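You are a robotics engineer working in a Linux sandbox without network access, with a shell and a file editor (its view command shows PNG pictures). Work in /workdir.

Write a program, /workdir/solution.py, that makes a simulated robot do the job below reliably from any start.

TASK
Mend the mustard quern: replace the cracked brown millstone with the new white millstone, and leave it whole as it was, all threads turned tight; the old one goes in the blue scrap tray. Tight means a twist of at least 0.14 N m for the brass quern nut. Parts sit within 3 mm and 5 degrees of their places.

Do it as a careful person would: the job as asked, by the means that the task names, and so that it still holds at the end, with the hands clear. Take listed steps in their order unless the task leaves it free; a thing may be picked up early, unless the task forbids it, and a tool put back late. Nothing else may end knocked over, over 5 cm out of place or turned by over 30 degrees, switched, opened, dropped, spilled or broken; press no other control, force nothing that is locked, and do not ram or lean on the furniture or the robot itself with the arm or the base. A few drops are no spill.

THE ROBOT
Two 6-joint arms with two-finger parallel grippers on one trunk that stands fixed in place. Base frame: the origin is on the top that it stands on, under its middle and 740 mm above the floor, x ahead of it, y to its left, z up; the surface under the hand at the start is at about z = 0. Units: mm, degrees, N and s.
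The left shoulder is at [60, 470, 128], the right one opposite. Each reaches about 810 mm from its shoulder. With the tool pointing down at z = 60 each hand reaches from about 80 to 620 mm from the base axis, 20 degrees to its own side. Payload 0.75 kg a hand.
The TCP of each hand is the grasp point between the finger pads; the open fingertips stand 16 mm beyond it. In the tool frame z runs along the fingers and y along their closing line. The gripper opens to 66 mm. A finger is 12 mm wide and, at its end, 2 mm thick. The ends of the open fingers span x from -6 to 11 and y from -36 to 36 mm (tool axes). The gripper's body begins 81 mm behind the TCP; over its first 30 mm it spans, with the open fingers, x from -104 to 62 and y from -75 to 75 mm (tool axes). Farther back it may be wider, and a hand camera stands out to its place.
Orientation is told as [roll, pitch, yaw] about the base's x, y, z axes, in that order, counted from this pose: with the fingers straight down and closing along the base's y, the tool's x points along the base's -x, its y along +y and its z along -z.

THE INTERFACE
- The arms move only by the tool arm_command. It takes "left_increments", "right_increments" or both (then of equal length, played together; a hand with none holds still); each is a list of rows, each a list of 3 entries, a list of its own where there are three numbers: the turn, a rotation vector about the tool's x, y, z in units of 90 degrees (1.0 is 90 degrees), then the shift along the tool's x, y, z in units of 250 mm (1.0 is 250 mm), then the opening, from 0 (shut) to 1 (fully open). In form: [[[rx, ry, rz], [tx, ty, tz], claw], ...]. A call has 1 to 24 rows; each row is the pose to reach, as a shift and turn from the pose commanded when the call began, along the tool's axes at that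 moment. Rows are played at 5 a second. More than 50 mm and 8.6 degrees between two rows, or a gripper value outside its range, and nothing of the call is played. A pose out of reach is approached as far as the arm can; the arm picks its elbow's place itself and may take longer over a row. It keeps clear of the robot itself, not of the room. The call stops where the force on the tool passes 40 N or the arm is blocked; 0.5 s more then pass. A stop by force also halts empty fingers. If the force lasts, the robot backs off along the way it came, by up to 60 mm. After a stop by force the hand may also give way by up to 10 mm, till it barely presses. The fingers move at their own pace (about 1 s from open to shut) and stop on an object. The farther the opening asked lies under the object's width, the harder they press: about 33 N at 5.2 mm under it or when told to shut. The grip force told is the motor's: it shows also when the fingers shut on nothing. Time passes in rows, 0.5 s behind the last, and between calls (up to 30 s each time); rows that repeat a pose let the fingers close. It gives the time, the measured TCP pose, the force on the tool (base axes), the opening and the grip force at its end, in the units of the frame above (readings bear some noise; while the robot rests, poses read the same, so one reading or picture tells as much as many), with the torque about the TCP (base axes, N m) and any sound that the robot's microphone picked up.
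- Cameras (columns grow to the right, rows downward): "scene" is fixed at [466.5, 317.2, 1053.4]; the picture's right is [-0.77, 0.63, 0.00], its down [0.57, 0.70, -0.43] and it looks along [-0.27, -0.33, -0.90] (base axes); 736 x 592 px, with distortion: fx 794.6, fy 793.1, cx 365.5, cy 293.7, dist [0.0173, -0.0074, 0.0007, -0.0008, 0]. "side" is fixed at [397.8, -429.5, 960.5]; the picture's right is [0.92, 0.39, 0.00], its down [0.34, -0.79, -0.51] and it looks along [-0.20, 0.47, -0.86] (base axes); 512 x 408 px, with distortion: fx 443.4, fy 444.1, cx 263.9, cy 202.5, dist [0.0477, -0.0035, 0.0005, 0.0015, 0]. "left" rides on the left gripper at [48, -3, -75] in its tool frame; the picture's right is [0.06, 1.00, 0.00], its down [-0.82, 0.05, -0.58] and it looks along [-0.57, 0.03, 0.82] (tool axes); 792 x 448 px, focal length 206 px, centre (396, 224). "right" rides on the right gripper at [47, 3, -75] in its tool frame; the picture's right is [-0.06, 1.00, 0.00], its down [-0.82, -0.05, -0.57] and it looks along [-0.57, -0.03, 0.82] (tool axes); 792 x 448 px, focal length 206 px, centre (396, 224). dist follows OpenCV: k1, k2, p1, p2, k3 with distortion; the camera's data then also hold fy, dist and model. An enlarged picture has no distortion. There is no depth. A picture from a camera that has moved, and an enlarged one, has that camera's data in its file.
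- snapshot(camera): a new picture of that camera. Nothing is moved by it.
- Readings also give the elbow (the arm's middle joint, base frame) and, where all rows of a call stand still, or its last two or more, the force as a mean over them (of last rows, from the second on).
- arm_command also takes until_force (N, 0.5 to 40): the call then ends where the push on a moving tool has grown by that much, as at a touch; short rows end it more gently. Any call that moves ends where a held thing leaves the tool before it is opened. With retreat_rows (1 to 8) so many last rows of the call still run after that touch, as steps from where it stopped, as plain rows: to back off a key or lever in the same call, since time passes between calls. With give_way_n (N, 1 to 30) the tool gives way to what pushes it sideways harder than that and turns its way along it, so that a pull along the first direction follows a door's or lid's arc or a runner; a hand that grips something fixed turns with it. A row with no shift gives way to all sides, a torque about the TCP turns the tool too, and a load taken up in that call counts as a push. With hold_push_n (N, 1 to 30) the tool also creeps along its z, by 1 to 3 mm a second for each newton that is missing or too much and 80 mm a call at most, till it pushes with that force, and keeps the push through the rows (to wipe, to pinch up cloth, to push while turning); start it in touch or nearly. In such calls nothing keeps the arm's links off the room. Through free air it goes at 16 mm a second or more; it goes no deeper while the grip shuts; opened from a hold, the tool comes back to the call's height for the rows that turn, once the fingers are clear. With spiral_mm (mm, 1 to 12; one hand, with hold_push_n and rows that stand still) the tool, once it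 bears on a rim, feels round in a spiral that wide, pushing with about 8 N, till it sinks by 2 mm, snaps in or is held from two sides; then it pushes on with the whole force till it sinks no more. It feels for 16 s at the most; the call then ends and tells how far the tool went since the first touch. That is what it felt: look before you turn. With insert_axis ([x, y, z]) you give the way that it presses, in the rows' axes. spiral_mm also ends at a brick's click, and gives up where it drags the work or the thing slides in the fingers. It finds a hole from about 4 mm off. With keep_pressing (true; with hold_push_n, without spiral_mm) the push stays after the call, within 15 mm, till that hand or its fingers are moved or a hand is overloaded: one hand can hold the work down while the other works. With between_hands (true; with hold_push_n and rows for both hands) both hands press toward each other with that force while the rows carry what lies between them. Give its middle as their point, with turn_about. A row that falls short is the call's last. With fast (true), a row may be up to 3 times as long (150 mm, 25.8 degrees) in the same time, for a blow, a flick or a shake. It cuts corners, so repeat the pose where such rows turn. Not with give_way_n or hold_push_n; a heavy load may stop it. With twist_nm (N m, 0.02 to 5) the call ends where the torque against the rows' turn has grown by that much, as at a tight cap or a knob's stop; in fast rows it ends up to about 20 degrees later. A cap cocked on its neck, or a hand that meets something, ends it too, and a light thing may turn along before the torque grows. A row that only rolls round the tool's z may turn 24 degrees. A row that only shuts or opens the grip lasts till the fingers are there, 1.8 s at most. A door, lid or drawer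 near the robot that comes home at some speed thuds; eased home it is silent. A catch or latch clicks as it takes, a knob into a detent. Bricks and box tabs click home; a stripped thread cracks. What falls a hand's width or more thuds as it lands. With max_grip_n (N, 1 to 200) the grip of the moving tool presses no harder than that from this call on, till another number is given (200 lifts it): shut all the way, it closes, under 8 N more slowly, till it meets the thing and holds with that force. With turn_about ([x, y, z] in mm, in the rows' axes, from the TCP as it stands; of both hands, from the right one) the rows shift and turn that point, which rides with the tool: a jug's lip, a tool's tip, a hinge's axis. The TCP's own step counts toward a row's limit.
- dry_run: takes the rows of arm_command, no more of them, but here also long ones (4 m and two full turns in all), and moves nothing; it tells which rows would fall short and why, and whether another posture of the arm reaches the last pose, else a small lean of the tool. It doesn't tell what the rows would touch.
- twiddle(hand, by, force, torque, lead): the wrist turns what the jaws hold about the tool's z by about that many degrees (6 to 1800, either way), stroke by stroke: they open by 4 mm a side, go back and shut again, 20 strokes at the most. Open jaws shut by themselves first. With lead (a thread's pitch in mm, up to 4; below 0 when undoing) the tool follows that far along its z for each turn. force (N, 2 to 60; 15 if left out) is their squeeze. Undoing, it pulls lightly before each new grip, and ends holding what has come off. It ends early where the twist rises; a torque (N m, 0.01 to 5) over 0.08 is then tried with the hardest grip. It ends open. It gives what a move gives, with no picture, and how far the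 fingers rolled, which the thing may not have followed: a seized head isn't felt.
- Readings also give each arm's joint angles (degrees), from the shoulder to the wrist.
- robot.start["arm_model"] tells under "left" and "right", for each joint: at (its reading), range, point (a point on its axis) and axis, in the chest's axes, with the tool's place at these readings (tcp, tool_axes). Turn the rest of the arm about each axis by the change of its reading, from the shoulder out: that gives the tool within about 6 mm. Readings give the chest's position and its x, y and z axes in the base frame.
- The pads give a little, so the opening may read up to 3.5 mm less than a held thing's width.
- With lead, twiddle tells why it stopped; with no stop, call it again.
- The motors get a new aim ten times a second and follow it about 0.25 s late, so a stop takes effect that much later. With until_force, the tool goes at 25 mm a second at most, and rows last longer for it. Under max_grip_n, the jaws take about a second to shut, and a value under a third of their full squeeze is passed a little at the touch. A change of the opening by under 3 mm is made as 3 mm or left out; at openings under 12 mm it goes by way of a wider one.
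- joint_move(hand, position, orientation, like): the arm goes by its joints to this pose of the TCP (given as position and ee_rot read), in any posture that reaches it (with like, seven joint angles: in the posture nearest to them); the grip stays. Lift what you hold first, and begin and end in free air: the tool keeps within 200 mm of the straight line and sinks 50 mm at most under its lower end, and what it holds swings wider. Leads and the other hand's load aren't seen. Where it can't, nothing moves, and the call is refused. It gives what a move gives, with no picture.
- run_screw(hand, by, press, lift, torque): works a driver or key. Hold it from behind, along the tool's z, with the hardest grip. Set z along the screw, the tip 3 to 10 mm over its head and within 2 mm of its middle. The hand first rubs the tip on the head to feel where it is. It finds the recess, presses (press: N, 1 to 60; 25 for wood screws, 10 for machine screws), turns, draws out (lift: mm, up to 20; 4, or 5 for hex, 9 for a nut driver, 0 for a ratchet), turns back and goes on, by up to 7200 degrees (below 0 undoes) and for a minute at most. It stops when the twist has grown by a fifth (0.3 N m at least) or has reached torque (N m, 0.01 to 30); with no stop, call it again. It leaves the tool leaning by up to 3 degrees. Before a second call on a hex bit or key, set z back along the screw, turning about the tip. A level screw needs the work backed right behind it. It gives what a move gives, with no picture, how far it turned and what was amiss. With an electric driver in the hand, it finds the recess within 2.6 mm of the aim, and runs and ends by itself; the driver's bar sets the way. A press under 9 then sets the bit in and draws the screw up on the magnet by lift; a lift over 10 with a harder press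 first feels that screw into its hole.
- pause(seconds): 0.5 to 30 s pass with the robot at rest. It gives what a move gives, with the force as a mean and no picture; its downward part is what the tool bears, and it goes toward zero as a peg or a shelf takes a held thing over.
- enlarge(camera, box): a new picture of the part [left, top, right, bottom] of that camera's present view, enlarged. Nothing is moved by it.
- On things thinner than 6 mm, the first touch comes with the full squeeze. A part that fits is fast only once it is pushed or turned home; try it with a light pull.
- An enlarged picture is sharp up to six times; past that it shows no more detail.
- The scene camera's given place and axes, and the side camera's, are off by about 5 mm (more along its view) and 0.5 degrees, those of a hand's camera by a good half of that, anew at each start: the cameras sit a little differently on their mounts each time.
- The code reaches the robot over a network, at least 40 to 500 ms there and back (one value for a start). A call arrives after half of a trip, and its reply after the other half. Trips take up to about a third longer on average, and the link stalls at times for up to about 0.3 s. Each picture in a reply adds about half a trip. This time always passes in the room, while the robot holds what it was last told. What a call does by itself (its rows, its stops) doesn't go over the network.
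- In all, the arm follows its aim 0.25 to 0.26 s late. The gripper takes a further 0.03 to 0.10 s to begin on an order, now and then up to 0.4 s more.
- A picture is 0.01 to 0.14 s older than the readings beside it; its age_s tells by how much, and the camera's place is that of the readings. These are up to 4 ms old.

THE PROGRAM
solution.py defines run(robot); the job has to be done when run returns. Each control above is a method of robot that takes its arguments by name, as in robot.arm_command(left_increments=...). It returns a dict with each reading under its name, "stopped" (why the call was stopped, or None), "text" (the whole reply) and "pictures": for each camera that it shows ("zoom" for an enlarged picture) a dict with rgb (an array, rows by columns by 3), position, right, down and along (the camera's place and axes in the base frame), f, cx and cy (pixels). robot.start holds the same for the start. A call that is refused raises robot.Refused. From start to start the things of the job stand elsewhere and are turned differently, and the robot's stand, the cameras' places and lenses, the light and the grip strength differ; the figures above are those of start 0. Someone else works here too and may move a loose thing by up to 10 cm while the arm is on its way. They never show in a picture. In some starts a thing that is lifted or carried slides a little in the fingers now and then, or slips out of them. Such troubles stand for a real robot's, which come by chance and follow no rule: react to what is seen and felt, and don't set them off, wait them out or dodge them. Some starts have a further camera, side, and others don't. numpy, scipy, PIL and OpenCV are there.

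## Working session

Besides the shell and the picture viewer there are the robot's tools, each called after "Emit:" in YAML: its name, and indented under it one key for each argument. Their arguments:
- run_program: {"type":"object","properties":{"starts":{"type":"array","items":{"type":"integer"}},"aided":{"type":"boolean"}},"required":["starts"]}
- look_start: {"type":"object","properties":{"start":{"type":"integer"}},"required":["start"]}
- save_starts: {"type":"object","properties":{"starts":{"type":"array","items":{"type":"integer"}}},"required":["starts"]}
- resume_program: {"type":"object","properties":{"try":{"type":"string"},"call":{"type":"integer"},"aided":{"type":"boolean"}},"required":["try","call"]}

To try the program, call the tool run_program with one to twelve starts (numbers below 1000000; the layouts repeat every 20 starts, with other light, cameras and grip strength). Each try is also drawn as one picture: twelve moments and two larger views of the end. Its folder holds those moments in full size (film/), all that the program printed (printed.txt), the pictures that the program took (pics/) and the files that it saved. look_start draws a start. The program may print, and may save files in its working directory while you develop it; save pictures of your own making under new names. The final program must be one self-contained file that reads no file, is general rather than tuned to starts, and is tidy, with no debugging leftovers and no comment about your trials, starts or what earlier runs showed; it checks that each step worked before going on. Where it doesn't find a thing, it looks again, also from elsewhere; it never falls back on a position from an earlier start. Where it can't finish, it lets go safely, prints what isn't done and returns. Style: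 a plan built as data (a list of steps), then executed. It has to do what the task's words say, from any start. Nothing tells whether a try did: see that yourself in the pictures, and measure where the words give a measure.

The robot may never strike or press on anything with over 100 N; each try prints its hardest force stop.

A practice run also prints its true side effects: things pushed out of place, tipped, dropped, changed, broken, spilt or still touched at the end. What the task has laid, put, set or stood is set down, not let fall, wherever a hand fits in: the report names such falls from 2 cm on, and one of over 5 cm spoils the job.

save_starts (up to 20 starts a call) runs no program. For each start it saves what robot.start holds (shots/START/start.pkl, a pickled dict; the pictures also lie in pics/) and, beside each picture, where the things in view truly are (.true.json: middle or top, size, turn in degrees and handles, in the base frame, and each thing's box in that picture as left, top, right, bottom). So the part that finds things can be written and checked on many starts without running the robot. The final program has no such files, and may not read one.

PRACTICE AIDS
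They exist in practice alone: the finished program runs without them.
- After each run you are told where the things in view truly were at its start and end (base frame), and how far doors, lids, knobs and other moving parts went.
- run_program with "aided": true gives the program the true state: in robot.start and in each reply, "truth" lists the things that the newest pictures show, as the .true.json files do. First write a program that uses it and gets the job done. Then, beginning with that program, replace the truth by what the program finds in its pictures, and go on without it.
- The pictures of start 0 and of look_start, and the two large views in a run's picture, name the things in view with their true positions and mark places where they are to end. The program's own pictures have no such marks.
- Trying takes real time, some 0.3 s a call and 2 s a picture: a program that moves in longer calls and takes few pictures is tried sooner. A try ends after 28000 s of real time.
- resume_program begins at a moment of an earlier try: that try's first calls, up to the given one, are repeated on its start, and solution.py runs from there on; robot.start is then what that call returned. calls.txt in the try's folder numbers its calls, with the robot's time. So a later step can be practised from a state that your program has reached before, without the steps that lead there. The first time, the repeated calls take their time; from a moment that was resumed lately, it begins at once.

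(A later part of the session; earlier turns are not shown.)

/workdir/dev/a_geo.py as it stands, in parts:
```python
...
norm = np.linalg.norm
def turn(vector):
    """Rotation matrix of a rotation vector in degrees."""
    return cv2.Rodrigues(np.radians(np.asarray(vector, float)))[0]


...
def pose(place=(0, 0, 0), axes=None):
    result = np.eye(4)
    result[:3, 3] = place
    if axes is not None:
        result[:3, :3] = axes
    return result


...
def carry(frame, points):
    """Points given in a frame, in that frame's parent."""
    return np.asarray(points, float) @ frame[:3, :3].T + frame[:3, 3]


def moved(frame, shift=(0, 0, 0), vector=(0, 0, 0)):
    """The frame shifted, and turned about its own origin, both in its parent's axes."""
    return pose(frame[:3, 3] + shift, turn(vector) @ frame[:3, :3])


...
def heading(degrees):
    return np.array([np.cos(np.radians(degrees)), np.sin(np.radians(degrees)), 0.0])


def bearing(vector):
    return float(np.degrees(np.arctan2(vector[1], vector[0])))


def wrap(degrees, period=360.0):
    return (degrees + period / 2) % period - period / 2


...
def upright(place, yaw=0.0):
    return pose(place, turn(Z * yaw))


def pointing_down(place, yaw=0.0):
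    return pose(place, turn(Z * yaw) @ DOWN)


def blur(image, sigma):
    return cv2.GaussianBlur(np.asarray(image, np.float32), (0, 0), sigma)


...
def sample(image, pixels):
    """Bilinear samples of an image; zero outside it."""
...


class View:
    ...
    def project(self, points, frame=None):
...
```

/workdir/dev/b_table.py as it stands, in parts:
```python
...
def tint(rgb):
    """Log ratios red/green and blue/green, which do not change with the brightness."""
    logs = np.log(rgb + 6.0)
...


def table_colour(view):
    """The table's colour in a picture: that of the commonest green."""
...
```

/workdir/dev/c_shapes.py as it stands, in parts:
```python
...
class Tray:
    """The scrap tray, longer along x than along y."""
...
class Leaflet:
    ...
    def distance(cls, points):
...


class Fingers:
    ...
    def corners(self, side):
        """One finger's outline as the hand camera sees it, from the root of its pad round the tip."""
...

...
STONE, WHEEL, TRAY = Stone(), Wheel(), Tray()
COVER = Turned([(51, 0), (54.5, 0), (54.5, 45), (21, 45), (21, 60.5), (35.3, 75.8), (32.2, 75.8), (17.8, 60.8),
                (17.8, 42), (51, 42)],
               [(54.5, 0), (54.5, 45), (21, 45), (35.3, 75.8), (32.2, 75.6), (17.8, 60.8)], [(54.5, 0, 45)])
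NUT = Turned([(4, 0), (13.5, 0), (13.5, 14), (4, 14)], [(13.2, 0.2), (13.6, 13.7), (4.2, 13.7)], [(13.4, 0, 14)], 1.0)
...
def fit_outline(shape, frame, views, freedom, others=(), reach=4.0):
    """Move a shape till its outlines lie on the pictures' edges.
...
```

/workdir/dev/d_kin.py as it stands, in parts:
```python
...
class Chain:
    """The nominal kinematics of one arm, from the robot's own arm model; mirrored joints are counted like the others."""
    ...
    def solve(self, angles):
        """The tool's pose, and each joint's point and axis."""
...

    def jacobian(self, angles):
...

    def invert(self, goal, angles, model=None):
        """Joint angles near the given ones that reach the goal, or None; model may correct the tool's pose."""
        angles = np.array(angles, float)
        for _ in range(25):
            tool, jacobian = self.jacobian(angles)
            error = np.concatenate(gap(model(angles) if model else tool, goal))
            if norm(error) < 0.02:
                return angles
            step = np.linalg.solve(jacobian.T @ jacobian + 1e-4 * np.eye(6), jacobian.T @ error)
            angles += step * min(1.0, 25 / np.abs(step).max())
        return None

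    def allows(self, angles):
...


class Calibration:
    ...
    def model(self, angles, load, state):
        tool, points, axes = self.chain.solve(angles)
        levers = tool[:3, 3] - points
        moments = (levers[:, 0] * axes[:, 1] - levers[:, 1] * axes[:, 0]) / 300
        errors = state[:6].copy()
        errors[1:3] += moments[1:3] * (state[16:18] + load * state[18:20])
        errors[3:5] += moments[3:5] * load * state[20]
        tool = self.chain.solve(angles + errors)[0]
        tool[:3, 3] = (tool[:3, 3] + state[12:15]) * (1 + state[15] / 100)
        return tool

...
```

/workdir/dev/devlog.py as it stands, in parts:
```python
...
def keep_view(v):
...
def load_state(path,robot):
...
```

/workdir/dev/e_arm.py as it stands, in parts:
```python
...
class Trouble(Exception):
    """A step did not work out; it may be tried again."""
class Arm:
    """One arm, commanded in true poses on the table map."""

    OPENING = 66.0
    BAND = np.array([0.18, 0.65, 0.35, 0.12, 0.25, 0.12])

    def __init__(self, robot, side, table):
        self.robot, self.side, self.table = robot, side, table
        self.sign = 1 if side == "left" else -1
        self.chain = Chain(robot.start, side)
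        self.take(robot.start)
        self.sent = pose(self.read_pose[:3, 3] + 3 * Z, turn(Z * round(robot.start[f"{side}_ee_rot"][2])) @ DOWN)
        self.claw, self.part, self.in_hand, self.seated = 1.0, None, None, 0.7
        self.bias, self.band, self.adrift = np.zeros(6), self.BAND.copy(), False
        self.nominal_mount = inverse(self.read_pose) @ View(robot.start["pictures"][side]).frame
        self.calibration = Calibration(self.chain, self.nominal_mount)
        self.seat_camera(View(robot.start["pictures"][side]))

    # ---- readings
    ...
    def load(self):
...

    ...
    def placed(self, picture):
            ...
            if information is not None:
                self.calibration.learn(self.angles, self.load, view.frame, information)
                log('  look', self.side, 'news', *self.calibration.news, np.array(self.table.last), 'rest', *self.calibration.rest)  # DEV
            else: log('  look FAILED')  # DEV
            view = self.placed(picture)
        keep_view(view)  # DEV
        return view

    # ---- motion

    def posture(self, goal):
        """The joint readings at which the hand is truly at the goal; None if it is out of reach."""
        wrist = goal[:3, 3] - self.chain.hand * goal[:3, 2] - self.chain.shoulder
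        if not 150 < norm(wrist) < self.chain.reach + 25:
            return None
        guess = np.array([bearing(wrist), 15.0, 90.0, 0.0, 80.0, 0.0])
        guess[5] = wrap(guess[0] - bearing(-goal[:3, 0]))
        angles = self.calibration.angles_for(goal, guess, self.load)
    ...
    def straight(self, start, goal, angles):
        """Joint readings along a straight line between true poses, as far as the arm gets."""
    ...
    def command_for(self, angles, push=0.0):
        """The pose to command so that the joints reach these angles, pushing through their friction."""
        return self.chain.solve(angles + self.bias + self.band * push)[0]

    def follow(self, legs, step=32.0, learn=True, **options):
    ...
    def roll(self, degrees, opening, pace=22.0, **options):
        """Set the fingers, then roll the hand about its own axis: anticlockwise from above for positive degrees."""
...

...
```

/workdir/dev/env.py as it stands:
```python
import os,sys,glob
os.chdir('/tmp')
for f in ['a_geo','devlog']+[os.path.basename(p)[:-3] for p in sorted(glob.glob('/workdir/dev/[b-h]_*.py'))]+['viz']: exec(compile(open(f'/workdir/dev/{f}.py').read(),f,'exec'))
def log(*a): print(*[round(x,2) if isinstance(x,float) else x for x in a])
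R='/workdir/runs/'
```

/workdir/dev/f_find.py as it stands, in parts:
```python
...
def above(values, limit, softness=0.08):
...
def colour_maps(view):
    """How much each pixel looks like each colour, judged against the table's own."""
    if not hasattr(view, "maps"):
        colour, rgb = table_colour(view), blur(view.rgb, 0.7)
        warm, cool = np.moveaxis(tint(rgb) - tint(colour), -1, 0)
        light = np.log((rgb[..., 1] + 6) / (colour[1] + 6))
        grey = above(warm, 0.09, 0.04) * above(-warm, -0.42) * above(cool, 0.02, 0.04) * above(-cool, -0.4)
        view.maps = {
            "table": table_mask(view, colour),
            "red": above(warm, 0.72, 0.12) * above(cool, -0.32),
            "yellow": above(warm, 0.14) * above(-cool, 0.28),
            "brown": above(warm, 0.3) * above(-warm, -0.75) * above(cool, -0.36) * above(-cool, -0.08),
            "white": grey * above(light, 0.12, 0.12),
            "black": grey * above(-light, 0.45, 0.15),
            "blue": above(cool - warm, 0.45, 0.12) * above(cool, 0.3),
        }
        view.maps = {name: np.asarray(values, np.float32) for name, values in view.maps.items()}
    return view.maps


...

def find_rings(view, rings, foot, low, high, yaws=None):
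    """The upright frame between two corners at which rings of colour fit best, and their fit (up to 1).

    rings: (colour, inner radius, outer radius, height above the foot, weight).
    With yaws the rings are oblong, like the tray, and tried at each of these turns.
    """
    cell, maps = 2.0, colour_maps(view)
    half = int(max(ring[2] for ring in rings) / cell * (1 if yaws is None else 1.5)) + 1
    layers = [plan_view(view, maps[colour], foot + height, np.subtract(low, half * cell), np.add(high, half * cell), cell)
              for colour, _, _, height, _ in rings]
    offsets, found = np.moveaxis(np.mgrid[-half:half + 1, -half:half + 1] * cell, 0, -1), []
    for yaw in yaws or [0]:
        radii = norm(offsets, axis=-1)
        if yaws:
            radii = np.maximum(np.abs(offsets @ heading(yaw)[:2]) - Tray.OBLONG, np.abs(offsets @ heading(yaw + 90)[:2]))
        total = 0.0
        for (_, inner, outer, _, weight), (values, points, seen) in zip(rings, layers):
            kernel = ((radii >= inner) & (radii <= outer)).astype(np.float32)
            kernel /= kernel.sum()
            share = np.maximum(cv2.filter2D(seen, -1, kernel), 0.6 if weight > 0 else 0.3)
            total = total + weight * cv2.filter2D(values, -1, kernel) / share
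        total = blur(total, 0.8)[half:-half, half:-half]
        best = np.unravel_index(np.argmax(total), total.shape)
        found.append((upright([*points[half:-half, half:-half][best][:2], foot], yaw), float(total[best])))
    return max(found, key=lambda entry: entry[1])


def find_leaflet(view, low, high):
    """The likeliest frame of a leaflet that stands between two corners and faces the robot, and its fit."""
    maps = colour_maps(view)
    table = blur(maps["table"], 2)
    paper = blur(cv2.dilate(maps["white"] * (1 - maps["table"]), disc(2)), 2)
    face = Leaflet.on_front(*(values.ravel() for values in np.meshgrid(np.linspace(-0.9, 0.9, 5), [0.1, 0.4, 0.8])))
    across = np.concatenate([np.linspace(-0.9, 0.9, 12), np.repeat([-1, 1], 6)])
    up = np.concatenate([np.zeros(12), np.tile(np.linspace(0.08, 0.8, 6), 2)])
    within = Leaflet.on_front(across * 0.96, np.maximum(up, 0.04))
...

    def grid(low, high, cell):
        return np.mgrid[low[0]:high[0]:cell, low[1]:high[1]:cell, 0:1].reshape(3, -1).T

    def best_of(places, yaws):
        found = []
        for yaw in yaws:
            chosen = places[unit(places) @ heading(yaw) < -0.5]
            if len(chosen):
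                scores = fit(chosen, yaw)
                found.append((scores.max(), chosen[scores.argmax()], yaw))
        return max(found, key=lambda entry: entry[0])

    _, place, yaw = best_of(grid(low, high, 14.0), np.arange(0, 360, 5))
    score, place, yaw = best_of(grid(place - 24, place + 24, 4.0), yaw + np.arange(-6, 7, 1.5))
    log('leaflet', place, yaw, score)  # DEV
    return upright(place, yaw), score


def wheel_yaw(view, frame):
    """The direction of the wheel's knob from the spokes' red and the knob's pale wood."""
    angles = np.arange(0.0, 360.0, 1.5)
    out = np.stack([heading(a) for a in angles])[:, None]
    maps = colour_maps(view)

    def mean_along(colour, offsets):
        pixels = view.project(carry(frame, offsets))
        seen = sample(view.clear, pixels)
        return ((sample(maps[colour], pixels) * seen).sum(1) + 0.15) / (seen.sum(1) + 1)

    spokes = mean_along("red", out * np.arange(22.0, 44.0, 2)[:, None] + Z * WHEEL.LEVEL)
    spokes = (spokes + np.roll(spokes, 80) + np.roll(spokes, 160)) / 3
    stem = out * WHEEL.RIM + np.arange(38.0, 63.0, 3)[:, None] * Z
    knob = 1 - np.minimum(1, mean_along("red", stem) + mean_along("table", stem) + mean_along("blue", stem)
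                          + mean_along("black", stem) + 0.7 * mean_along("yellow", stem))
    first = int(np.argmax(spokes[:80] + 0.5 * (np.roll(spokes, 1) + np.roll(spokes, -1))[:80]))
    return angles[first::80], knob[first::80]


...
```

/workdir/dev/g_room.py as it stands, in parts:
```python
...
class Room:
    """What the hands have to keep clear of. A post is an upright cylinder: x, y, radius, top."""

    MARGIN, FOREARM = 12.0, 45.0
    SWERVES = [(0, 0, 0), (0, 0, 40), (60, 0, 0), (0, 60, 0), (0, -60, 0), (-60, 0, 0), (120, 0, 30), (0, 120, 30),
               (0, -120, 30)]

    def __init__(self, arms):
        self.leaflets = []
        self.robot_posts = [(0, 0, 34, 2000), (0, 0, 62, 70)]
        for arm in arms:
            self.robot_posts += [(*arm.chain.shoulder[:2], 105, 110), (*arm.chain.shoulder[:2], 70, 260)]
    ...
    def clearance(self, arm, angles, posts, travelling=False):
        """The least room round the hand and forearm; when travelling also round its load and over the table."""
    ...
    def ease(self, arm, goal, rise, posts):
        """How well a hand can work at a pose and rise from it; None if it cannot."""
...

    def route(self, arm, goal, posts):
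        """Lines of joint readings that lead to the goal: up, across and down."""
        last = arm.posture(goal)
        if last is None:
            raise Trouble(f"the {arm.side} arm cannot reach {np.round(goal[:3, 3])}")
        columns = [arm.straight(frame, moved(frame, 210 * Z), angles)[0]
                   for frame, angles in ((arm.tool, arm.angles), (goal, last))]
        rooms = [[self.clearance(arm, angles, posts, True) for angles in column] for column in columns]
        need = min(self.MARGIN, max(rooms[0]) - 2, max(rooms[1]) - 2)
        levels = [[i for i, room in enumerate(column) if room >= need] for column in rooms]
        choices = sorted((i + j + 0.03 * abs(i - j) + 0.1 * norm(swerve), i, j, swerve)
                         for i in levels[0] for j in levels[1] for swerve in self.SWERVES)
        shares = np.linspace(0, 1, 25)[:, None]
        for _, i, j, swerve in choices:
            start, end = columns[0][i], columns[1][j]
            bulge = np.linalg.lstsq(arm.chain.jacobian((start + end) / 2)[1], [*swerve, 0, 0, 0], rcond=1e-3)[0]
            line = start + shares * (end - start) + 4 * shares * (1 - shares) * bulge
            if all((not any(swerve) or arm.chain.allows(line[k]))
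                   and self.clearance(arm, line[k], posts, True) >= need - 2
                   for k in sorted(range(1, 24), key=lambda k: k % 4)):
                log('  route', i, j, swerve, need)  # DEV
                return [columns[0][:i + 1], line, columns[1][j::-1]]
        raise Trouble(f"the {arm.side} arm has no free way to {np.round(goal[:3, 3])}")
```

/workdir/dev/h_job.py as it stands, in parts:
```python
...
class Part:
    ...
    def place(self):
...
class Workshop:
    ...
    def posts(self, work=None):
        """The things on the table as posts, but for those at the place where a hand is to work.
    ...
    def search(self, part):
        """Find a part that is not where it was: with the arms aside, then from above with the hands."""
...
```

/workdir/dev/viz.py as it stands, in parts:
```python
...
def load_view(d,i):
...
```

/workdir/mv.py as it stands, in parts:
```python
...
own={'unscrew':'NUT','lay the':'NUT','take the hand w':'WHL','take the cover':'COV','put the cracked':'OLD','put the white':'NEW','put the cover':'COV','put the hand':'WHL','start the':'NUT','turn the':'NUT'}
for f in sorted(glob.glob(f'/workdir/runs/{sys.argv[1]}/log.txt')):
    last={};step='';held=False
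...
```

```bash
cd /workdir
cat > /tmp/t1.py <<'E'
exec(open('/workdir/dev/env.py').read())
rng=np.random.default_rng(0);tot=np.zeros(3)
for d in sorted(glob.glob(R+'02[24]*')):
    if not os.path.exists(d+'/state_9.pkl'): continue
    shop,_=load_state(d+'/state_9.pkl',None);w=shop.parts['wheel'];p0=w.place.copy();n=np.zeros(3)
    for k in range(12):
        a=rng.uniform(0,360);p=p0+heading(a)*rng.uniform(60,100);w.frame=None
        if shop.room.distance(shop.arms[0],p[None]+20*Z,shop.posts())[0]<55: continue
        w.frame=f=pose([*p[:2],8],turn(35*heading(a+90))@turn(Z*rng.uniform(0,360)))
        def ok(holds):
            for arm in shop.arms:
                for h in holds:
                    if shop.room.ease(arm,f@h,30,shop.posts(f)) is not None and shop.room.ease(arm,moved(f@h,40*f[:3,2]),0,shop.posts(f)) is not None: return 1
            return 0
        n+=1,ok(w.holds),ok([h@pose(axes=turn(l*Y)) for h in w.holds for l in (0,-20,20)])
    print(d[-11:],p0,n);tot+=n
print(tot)
E
python3 /tmp/t1.py
cat > /tmp/t2.py <<'E'
exec(open('/workdir/dev/env.py').read())
for d in sorted(glob.glob(R+'02[24]*')):
    shop,_=load_state(d+'/state_2.pkl',None);f=upright(shop.parts['wheel'].place);y=bearing(shop.parts['wheel'].frame[:3,0]);y=90 if abs(wrap(y-90,120))<20 else 270
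    out=[];cols=[]
    for v in [shop.scene]+[load_view(d,i) for i in (1,2,3,4)]:
        a,k=wheel_yaw(v,f);i=np.argsort(np.abs(wrap(a-y)));out.append(k[i])
        px=v.project(carry(f,heading(y)*50.5+np.arange(42,60,3)[:,None]*Z));c=table_colour(v);rgb=sample(blur(v.rgb,.7),px)
        if sample(v.clear,px).min()>.9 and len(cols)<2: cols.append(np.r_[np.median(tint(rgb)-tint(c),0),np.log(np.median(rgb[:,1])/c[1])])
    print(d[-7:],*[(o*10).round().astype(int) for o in out],*cols)
E
python3 /tmp/t2.py
```

```text
022_start10 [250.76 319.78  -0.35] [12.  8. 10.]
022_start11 [ 430.47 -240.83   -0.84] [2. 2. 2.]
022_start12 [350.06 139.92  -0.47] [5. 3. 5.]
022_start13 [  71.31 -197.32    1.82] [12.  6.  7.]
022_start14 [ 408.37 -380.58   -0.47] [10.  4. 10.]
022_start15 [   9.13 -199.68   -1.36] [10.  5.  7.]
022_start17 [   9.32 -178.73    0.08] [5. 1. 2.]
/022_start7 [289.54 280.94   0.14] [7. 6. 6.]
/022_start9 [ -30.91 -258.3     0.02] [9. 4. 5.]
024_start19 [230.94 278.38  -1.09] [11.  6.  7.]
024_start20 [ 310.49 -361.08   -1.66] [10.  7.  7.]
024_start21 [ 110.57 -279.48    0.08] [2. 2. 2.]
024_start22 [-10.75 199.4   -0.41] [11.  4.  5.]
024_start23 [389.42 240.36  -0.98] [10.  8.  9.]
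024_start24 [ 390.16 -180.39   -0.54] [12.  8.  9.]
[128.  74.  93.]
start10 [9 4 1] [7 5 3] [9 1 2] [7 2 3] [4 2 1] [0.23 0.05 0.41] [ 0.46 -0.26 -0.15]
start11 [9 3 1] [8 3 2] [9 3 1] [9 1 2] [6 3 0] [ 0.36 -0.04  0.49] [ 0.44 -0.21  0.03]
start12 [9 3 0] [9 1 1] [7 0 4] [9 1 3] [4 8 1] [ 0.34 -0.    0.44] [ 0.41 -0.18 -0.17]
start13 [9 5 1] [9 4 3] [6 0 2] [8 1 1] [9 0 1] [ 0.35 -0.02  0.47] [ 0.39 -0.15  0.12]
start14 [9 5 0] [8 4 8] [9 2 1] [9 1 3] [6 3 0] [ 0.38 -0.06  0.47] [ 0.46 -0.23 -0.12]
start15 [9 0 0] [9 9 3] [9 6 2] [9 8 3] [6 3 0] [0.29 0.01 0.42] [ 0.41 -0.18  0.02]
start16 [9 2 0] [3 2 3] [8 7 0] [7 0 1] [9 1 3] [ 0.3  -0.02  0.4 ] [ 0.38 -0.15  0.09]
start17 [9 0 5] [3 2 3] [8 5 0] [7 0 1] [9 3 1] [0.31 0.03 0.51] [ 0.41 -0.17  0.07]
start18 [9 4 1] [9 7 3] [9 3 1] [9 1 2] [6 3 0] [ 0.32 -0.01  0.39] [ 0.42 -0.18  0.04]
_start7 [9 2 0] [9 3 3] [7 3 2] [9 2 1] [9 1 2] [0.32 0.   0.48] [ 0.43 -0.24 -0.3 ]
_start8 [9 3 1] [3 3 3] [9 2 2] [8 3 4] [8 0 5] [0.25 0.05 0.45] [0.28 0.01 0.36]
_start9 [9 1 4] [7 1 2] [8 0 1] [9 7 1] [7 3 6] [0.23 0.06 0.4 ] [ 0.41 -0.27 -0.34]
start19 [9 3 1] [8 6 2] [9 1 3] [7 1 3] [3 1 1] [0.31 0.   0.41] [ 0.43 -0.25 -0.13]
start20 [9 5 2] [7 3 4] [9 1 5] [7 2 4] [9 1 2] [0.25 0.02 0.39] [ 0.4  -0.27 -0.24]
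start21 [9 4 1] [8 1 3] [9 3 1] [9 1 2] [6 3 0] [0.32 0.01 0.41] [ 0.41 -0.21 -0.09]
start22 [9 2 0] [8 3 3] [9 1 2] [7 1 4] [4 3 1] [0.34 0.   0.55] [ 0.5  -0.24 -0.17]
start23 [9 2 1] [9 3 3] [9 1 2] [7 1 3] [8 1 1] [ 0.31 -0.01  0.39] [ 0.45 -0.22 -0.14]
start24 [9 0 5] [8 4 4] [9 2 3] [8 3 2] [9 2 1] [0.24 0.01 0.34] [ 0.45 -0.24 -0.28]
```

```bash
cd /workdir; cat > /tmp/t3.py <<'E'
exec(open('/workdir/dev/env.py').read())
import re
E=[]
for d in sorted(glob.glob(R+'02[24]*')):
    if not os.path.exists(d+'/state_11.pkl'): continue
    shop,_=load_state(d+'/state_10.pkl',None);w=shop.parts['wheel'];c=shop.parts['cover']
    L=open(d+'/log.txt').read();q=np.array(re.search(r'NUT (-?\d+),(-?\d+)',L).groups(),float)
    L=L[L.index('##### start the nut'):];L1=L[:L.index('\nover ')];L2=L[L.index('\nover '):]
    n=int(re.findall(r'view (\d+)',L1)[-1]);v=load_view(d,n)
    m=re.findall(r'settle \S+ \[(.*?)\]',L1[L1.rindex('view'):])
    if not m: continue
    res=np.array(m[-1].split(),float)[:2]
    t=np.array(re.search(r'NUT (-?\d+),(-?\d+)',L2).groups(),float)
    held=upright(shop.quern[:3,3]+149*Z)
    fw,sw=fit_outline(WHEEL,w.frame,[v],[2,2,2,0,0,2],[(NUT,held)])
    fc,sc=fit_outline(COVER,c.frame,[v],[2,2,2,0,0,0],[(NUT,held),(WHEEL,w.frame)])
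    e=t-q-res;Q=shop.quern[:2,3]
    print(d[-7:],'true err',e,'quern-wheel(now)',Q-fw[:2,3],'z %.1f %.2f'%(fw[2,3],sw),'quern-wheel(exam)',Q-w.place[:2],'q-cover',Q-fc[:2,3],'%.2f'%sc)
    E.append([e,Q-fw[:2,3]])
E=np.array(E);print(E[:,0].std(),(E[:,0]-E[:,1]).std(),np.corrcoef(E[:,0].ravel(),E[:,1].ravel())[0,1])
E
python3 /tmp/t3.py
```

```text
start10 true err [0.02 0.51] quern-wheel(now) [0.21 0.13] z 90.9 0.73 quern-wheel(exam) [0.47 0.51] q-cover [0.01 0.5 ] 0.87
start12 true err [0.57 0.25] quern-wheel(now) [-0.04  0.13] z 89.7 0.75 quern-wheel(exam) [-0.18  0.15] q-cover [-1.06  0.47] 0.92
start13 true err [0.67 1.9 ] quern-wheel(now) [ 0.23 -0.02] z 92.9 0.66 quern-wheel(exam) [0.72 0.98] q-cover [-0.84 -0.69] 0.92
start14 true err [-1.56 -1.14] quern-wheel(now) [0.68 0.54] z 90.3 0.81 quern-wheel(exam) [-0.2  -0.06] q-cover [ 0.95 -0.82] 0.89
start15 true err [0.58 0.92] quern-wheel(now) [ 0.78 -0.19] z 88.0 0.72 quern-wheel(exam) [-0.14 -0.77] q-cover [0.2  0.39] 0.84
start17 true err [-1.07  2.2 ] quern-wheel(now) [ 0.73 -0.89] z 90.0 0.78 quern-wheel(exam) [ 0.04 -0.78] q-cover [-0.13  0.16] 0.95
_start7 true err [0.33 0.04] quern-wheel(now) [-0.34 -0.09] z 90.5 0.75 quern-wheel(exam) [-0.68  0.1 ] q-cover [-0.79 -0.73] 0.90
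start19 true err [1.05 0.15] quern-wheel(now) [-0.1  -1.21] z 88.3 0.75 quern-wheel(exam) [-0.27 -0.02] q-cover [ 0.07 -0.11] 0.89
start20 true err [-0.26 -0.8 ] quern-wheel(now) [1.49 0.16] z 87.6 0.70 quern-wheel(exam) [-0.59 -0.59] q-cover [0.79 0.4 ] 0.90
start22 true err [0.18 1.25] quern-wheel(now) [-0.1  -0.14] z 89.5 0.77 quern-wheel(exam) [-0.34  0.67] q-cover [-0.35  1.01] 0.90
start23 true err [ 0.4  -0.27] quern-wheel(now) [ 0.46 -0.47] z 89.3 0.78 quern-wheel(exam) [0.14 0.66] q-cover [-0.74 -0.1 ] 0.93
start24 true err [-0.73 -1.14] quern-wheel(now) [0.7  0.22] z 90.0 0.70 quern-wheel(exam) [-0.18 -0.23] q-cover [0.06 0.49] 0.87
0.9248347262258988 1.2890056881306617 -0.4872091919566655
```

```bash
cd /workdir; mkdir -p old; cp dev/*.py old/; python3 - <<'E'
def sub(p,a,b,n=1):
    s=open(p).read(); assert s.count(a)>=1,(p,a); open(p,'w').write(s.replace(a,b) if n==0 else s.replace(a,b,n))
def cut(p,a,b,new):
    s=open(p).read(); i=s.index(a); j=s.index(b,i) if b else len(s); open(p,'w').write(s[:i]+new+s[j:])
# ---- kinematics / arm
sub('dev/d_kin.py','''    def invert(self, goal''','''    def levers(self, angles):
        """How far the tool hangs out from each joint's axis, in units of 300 mm."""
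        return np.degrees(self.jacobian(angles)[1][2]) / -300

    def invert(self, goal''')
sub('dev/d_kin.py','''        tool, points, axes = self.chain.solve(angles)
        levers = tool[:3, 3] - points
        moments = (levers[:, 0] * axes[:, 1] - levers[:, 1] * axes[:, 0]) / 300
        errors = state[:6].copy()
        errors[1:3] += moments[1:3] * (state[16:18] + load * state[18:20])
        errors[3:5] += moments[3:5] * load * state[20]
''','''        levers, errors = self.chain.levers(angles), state[:6].copy()
        errors[1:3] += levers[1:3] * (state[16:18] + load * state[18:20])
        errors[3:5] += levers[3:5] * load * state[20]
''')
sub('dev/e_arm.py','''    """One arm, commanded in true poses on the table map."""

    OPENING = 66.0
    BAND = np.array([0.18, 0.65, 0.35, 0.12, 0.25, 0.12])
''','''    """One arm, commanded in true poses on the table map.

    Its joints are soft. BAND is the lead that each needs to overcome its friction, SAG the lead that holds it up:
    a constant, a part that grows with the lever, and a part that grows with lever and load (all in degrees).
    """

    OPENING = 66.0
    BAND = np.array([0.16, 0.65, 0.37, 0.12, 0.24, 0.14])
    SAG = np.array([[0, 0.35, 0.12, 0, -0.24, 0], [0, -0.67, -0.53, 0, 0, 0], [0, -0.35, -0.3, 0, 0, 0]])
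''')
sub('dev/e_arm.py','''        self.sign = 1 if side == "left" else -1
''','''        self.sign = 1 if side == "left" else -1
        self.home = pointing_down([330, self.sign * 440, 320])
''')
sub('dev/e_arm.py','''        return self.chain.solve(angles + self.bias + self.band * push)[0]
''','''        sag = self.SAG[0] + self.chain.levers(angles) * (self.SAG[1] + self.load * self.SAG[2])
        return self.chain.solve(angles + sag + self.bias + self.band * push)[0]
''')
sub('dev/e_arm.py','''    # ---- motion
''','''    def close_up(self, view, points):
        """An enlarged picture of some points that lie in a view taken from where the hand is."""
        pixels = view.project(points)
        box = np.clip([pixels.min(0) - 12, pixels.max(0) + 12], 0, view.size).astype(int).ravel().tolist()
        view = self.placed(self.robot.enlarge(camera=self.side, box=box)["pictures"]["zoom"])
        keep_view(view)  # DEV
        return view

    # ---- motion
''')
# ---- route
sub('dev/g_room.py','MARGIN, FOREARM = 12.0, 45.0','MARGIN, FOREARM = 18.0, 45.0')
cut('dev/g_room.py','    def route(',None,'''    def route(self, arm, goal, posts):
        """Lines of joint readings that lead to the goal: up, across and down, if need be with the arm drawn in."""
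        last = arm.posture(goal)
        if last is None:
            raise Trouble(f"the {arm.side} arm cannot reach {np.round(goal[:3, 3])}")
        columns = [arm.straight(frame, moved(frame, 210 * Z), angles)[0]
                   for frame, angles in ((arm.tool, arm.angles), (goal, last))]
        rooms = [[self.clearance(arm, angles, posts, True) for angles in column] for column in columns]
        need = min(self.MARGIN, max(rooms[0]) - 3, max(rooms[1]) - 3)
        levels = [[i for i, room in enumerate(column) if room >= need] for column in rooms]

        def across(start, end, swerve=(0, 0, 0)):
            shares = np.linspace(0, 1, 25)[:, None]
            bulge = np.linalg.lstsq(arm.chain.jacobian((start + end) / 2)[1], [*swerve, 0, 0, 0], rcond=1e-3)[0]
            line = start + shares * (end - start) + 4 * shares * (1 - shares) * bulge
            free = all((not any(swerve) or arm.chain.allows(line[k]))
                       and self.clearance(arm, line[k], posts, True) >= need - 3
                       for k in sorted(range(1, 24), key=lambda k: k % 4))
            return list(line) if free else None

        def drawn_in(column, heights):
            tucked = arm.posture(arm.home)
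            for i in heights:
                line = across(column[i], np.array([column[i][0], *tucked[1:5], column[i][5]]))
                if line:
                    return [column[:i + 1], line]
            return None

        choices = sorted((i + j + 0.03 * abs(i - j) + 0.1 * norm(swerve), i, j, swerve)
                         for i in levels[0] for j in levels[1] for swerve in self.SWERVES)
        for _, i, j, swerve in choices[:400]:
            line = across(columns[0][i], columns[1][j], swerve)
            if line:
                log('  route', i, j, swerve, need)  # DEV
                return [columns[0][:i + 1], line, columns[1][j::-1]]
        out, back = map(drawn_in, columns, levels)
        line = out and back and across(out[1][-1], back[1][-1])
        if not line:
            raise Trouble(f"the {arm.side} arm has no free way to {np.round(goal[:3, 3])}")
        log('  route drawn in', need)  # DEV
        return [*out, line, back[1][::-1], back[0][::-1]]
''')
# ---- finder
sub('dev/f_find.py','''            "yellow": above(warm, 0.14) * above(-cool, 0.28),
''','''            "yellow": yellow,
            "brass": np.maximum(yellow, above(warm, 0.1, 0.04) * above(light, 0.25, 0.1)),
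''')
sub('dev/f_find.py','''        view.maps = {
''','''        yellow = above(warm, 0.14) * above(-cool, 0.28)
        view.maps = {
''')
cut('dev/f_find.py','def find_rings(','def find_leaflet(','''def level_grid(low, high, cell):
    """Points on the table between two corners."""
    return np.mgrid[low[0]:high[0]:cell, low[1]:high[1]:cell, 0:1].reshape(3, -1).T


def ring(inner, outer, height, oblong=None):
    """Points spread over a level ring or, given by how much it is longer along x, over an oblong band."""
    steps = np.arange(48)
    out = np.stack([heading(137.5 * step) for step in steps])
    radii = inner + (outer - inner) * (steps[:, None] * 0.414 % 1)
    if oblong is not None:
        return out / np.abs(out).max(1, keepdims=True) * (radii + oblong * X) + height * Z
    return out * radii + height * Z


def find_pattern(view, pattern, stances, low, high):
    """The frame between two corners at which a pattern of colours fits best, and its fit (up to 1).

    pattern: (colour, points on the thing, weight); stances: the frames in which the thing may rest at x = y = 0.
    """
    maps = colour_maps(view)

    def fit(places, stance, count):
        total = 0.0
        for colour, points, weight in pattern:
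            pixels = view.project(places[:, None] + carry(stance, points[:count]))
            seen = sample(view.clear, pixels)
            enough = count * (0.6 if weight > 0 else 0.3)
            total += weight * (sample(maps[colour], pixels) * seen).sum(1) / np.maximum(seen.sum(1), enough)
        return total

    coarse, fine, found = level_grid(low, high, 5.0), level_grid((-3, -3), (3.1, 3.1), 1.5), []
    for stance in stances:
        places = (coarse[np.argsort(fit(coarse, stance, 16))[-40:], None] + fine).reshape(-1, 3)
        scores = fit(places, stance, 48)
        found.append((moved(stance, places[scores > scores.max() - 0.02].mean(0)
                            if np.ptp(places[scores > scores.max() - 0.02], axis=0).max() < 20 else places[scores.argmax()]),
                      float(scores.max())))
    return max(found, key=lambda entry: entry[1])


''')
sub('dev/f_find.py','''        found.append((moved(stance, places[scores > scores.max() - 0.02].mean(0)
                            if np.ptp(places[scores > scores.max() - 0.02], axis=0).max() < 20 else places[scores.argmax()]),
                      float(scores.max())))
''','''        peak = (scores > scores.max() - 0.02) & (norm(places - places[scores.argmax()], axis=1) < 12)
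        found.append((moved(stance, places[peak].mean(0)), float(scores.max())))
''')
cut('dev/f_find.py','    def grid(low, high, cell):','    def best_of(','')
sub('dev/f_find.py','best_of(grid(','best_of(level_grid(',0)
cut('dev/f_find.py','def wheel_yaw(',None,'''def colour_round(views, frame, colours, offsets):
    """For each turn of some points about a frame's axis, in degrees: how much of them shows the colours."""
    points = carry(frame, np.stack([offsets @ turn(Z * angle).T for angle in range(360)]))
    total = 0.0
    for view in views:
        pixels, image = view.project(points), sum(colour_maps(view)[colour] for colour in colours)
        seen = sample(view.clear, pixels)
        total += ((np.minimum(sample(image, pixels), 1) - 0.6) * seen).mean(1)
    return total


def spoke_turn(views, frame):
    """By how much a wheel's spokes are turned from those of a frame."""
    red = colour_round(views, frame, ["red"], np.arange(22.0, 44.0, 2)[:, None] * X + WHEEL.LEVEL * Z)
    return wrap(np.argmax(sum(np.roll(red, shift) for shift in range(-3, 4)).reshape(3, 120).sum(0)), 120)


def knob_signs(views, frame):
    """For each spoke of a wheel, how much speaks for the pale knob standing at its end."""
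    stem = WHEEL.RIM * X + np.arange(38.0, 63.0, 3)[:, None] * Z
    return -colour_round(views, frame, ["red", "table", "blue", "black", "yellow"], stem)[::120]


def hole_turn(views, frame):
    """By how much a stone's six feed holes are turned from those of a frame."""
    angles, dark = np.arange(0.0, 360.0, 2.0), 0.0
    for view in views:
        pixels = view.project(carry(frame, [21 * heading(angle) + 26 * Z for angle in angles]))
        light = sample(blur(view.rgb[..., 1], 1.0), pixels)
        dark += (np.median(light) - light) * sample(view.clear, pixels)
    return float(np.degrees(np.angle(dark @ np.exp(6j * np.radians(angles)))) / 6)


def measure(shape, frame, views, freedom, others=(), reach=4.0):
    """Like fit_outline, but a wheel or a stone may be turned about its axis by any angle."""
    frame, share = fit_outline(shape, frame, views, freedom, others, reach)
    if shape in (WHEEL, STONE):
        frame = frame @ upright((0, 0, 0), (spoke_turn if shape is WHEEL else hole_turn)(views, frame))
        frame, share = fit_outline(shape, frame, views, np.minimum(freedom, 2), others, 1.0)
    return frame, share


WHEEL_PATTERN = [("red", ring(48, 53, 30), 0.8), ("red", ring(7, 12, 36), 0.2),
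                 ("red", ring(59, 64, 30), -0.6), ("red", ring(36, 42, 30), -0.4)]
NUT_PATTERN = [("brass", ring(6, 12, 14), 0.7), ("table", ring(24, 32, 4), 0.3),
               ("brass", ring(19, 30, 14), -0.6), ("brass", ring(0, 2, 14), -0.2)]
COVER_PATTERN = [("yellow", ring(38, 51, 45), 0.6), ("yellow", ring(20, 34, 70), 0.4), ("yellow", ring(60, 68, 30), -0.7)]
WHITE_PATTERN = [("white", ring(30, 47, 26), 0.85), ("black", ring(0, 11, 40), 0.15), ("white", ring(56, 68, 26), -0.9)]
BROWN_PATTERN = [("brown", ring(30, 47, 26), 0.85), ("black", ring(0, 11, 40), 0.15), ("brown", ring(54, 62, 26), -0.3)]
TRAY_PATTERN = [("blue", ring(0, 50, 15, Tray.OBLONG), 0.4), ("blue", ring(54, 68, 30, Tray.OBLONG), 0.6),
                ("blue", ring(74, 86, 24, Tray.OBLONG), -0.9)]
TIPPED = [pose(8 * Z, turn(35 * heading(angle))) for angle in range(0, 360, 15)]
''')
E
cat > /tmp/t4.py <<'E'
import os,sys,glob
os.chdir('/tmp')
for f in ['a_geo','devlog','b_table','c_shapes','d_kin','viz']: exec(compile(open(f'/workdir/dev/{f}.py').read(),f,'exec'))
import pickle
st=pickle.load(open('/workdir/shots/0/start.pkl','rb'));c=Chain(st,'left');a=np.array([20,10,80,10,70,5.])
tool,points,axes=c.solve(a);l=tool[:3,3]-points;print((l[:,0]*axes[:,1]-l[:,1]*axes[:,0])/300,c.levers(a))
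E
python3 /tmp/t4.py
```

```text
[ 0.    1.6   1.23 -0.11  0.22  0.  ] [-0.    1.6   1.23 -0.11  0.22  0.  ]
```

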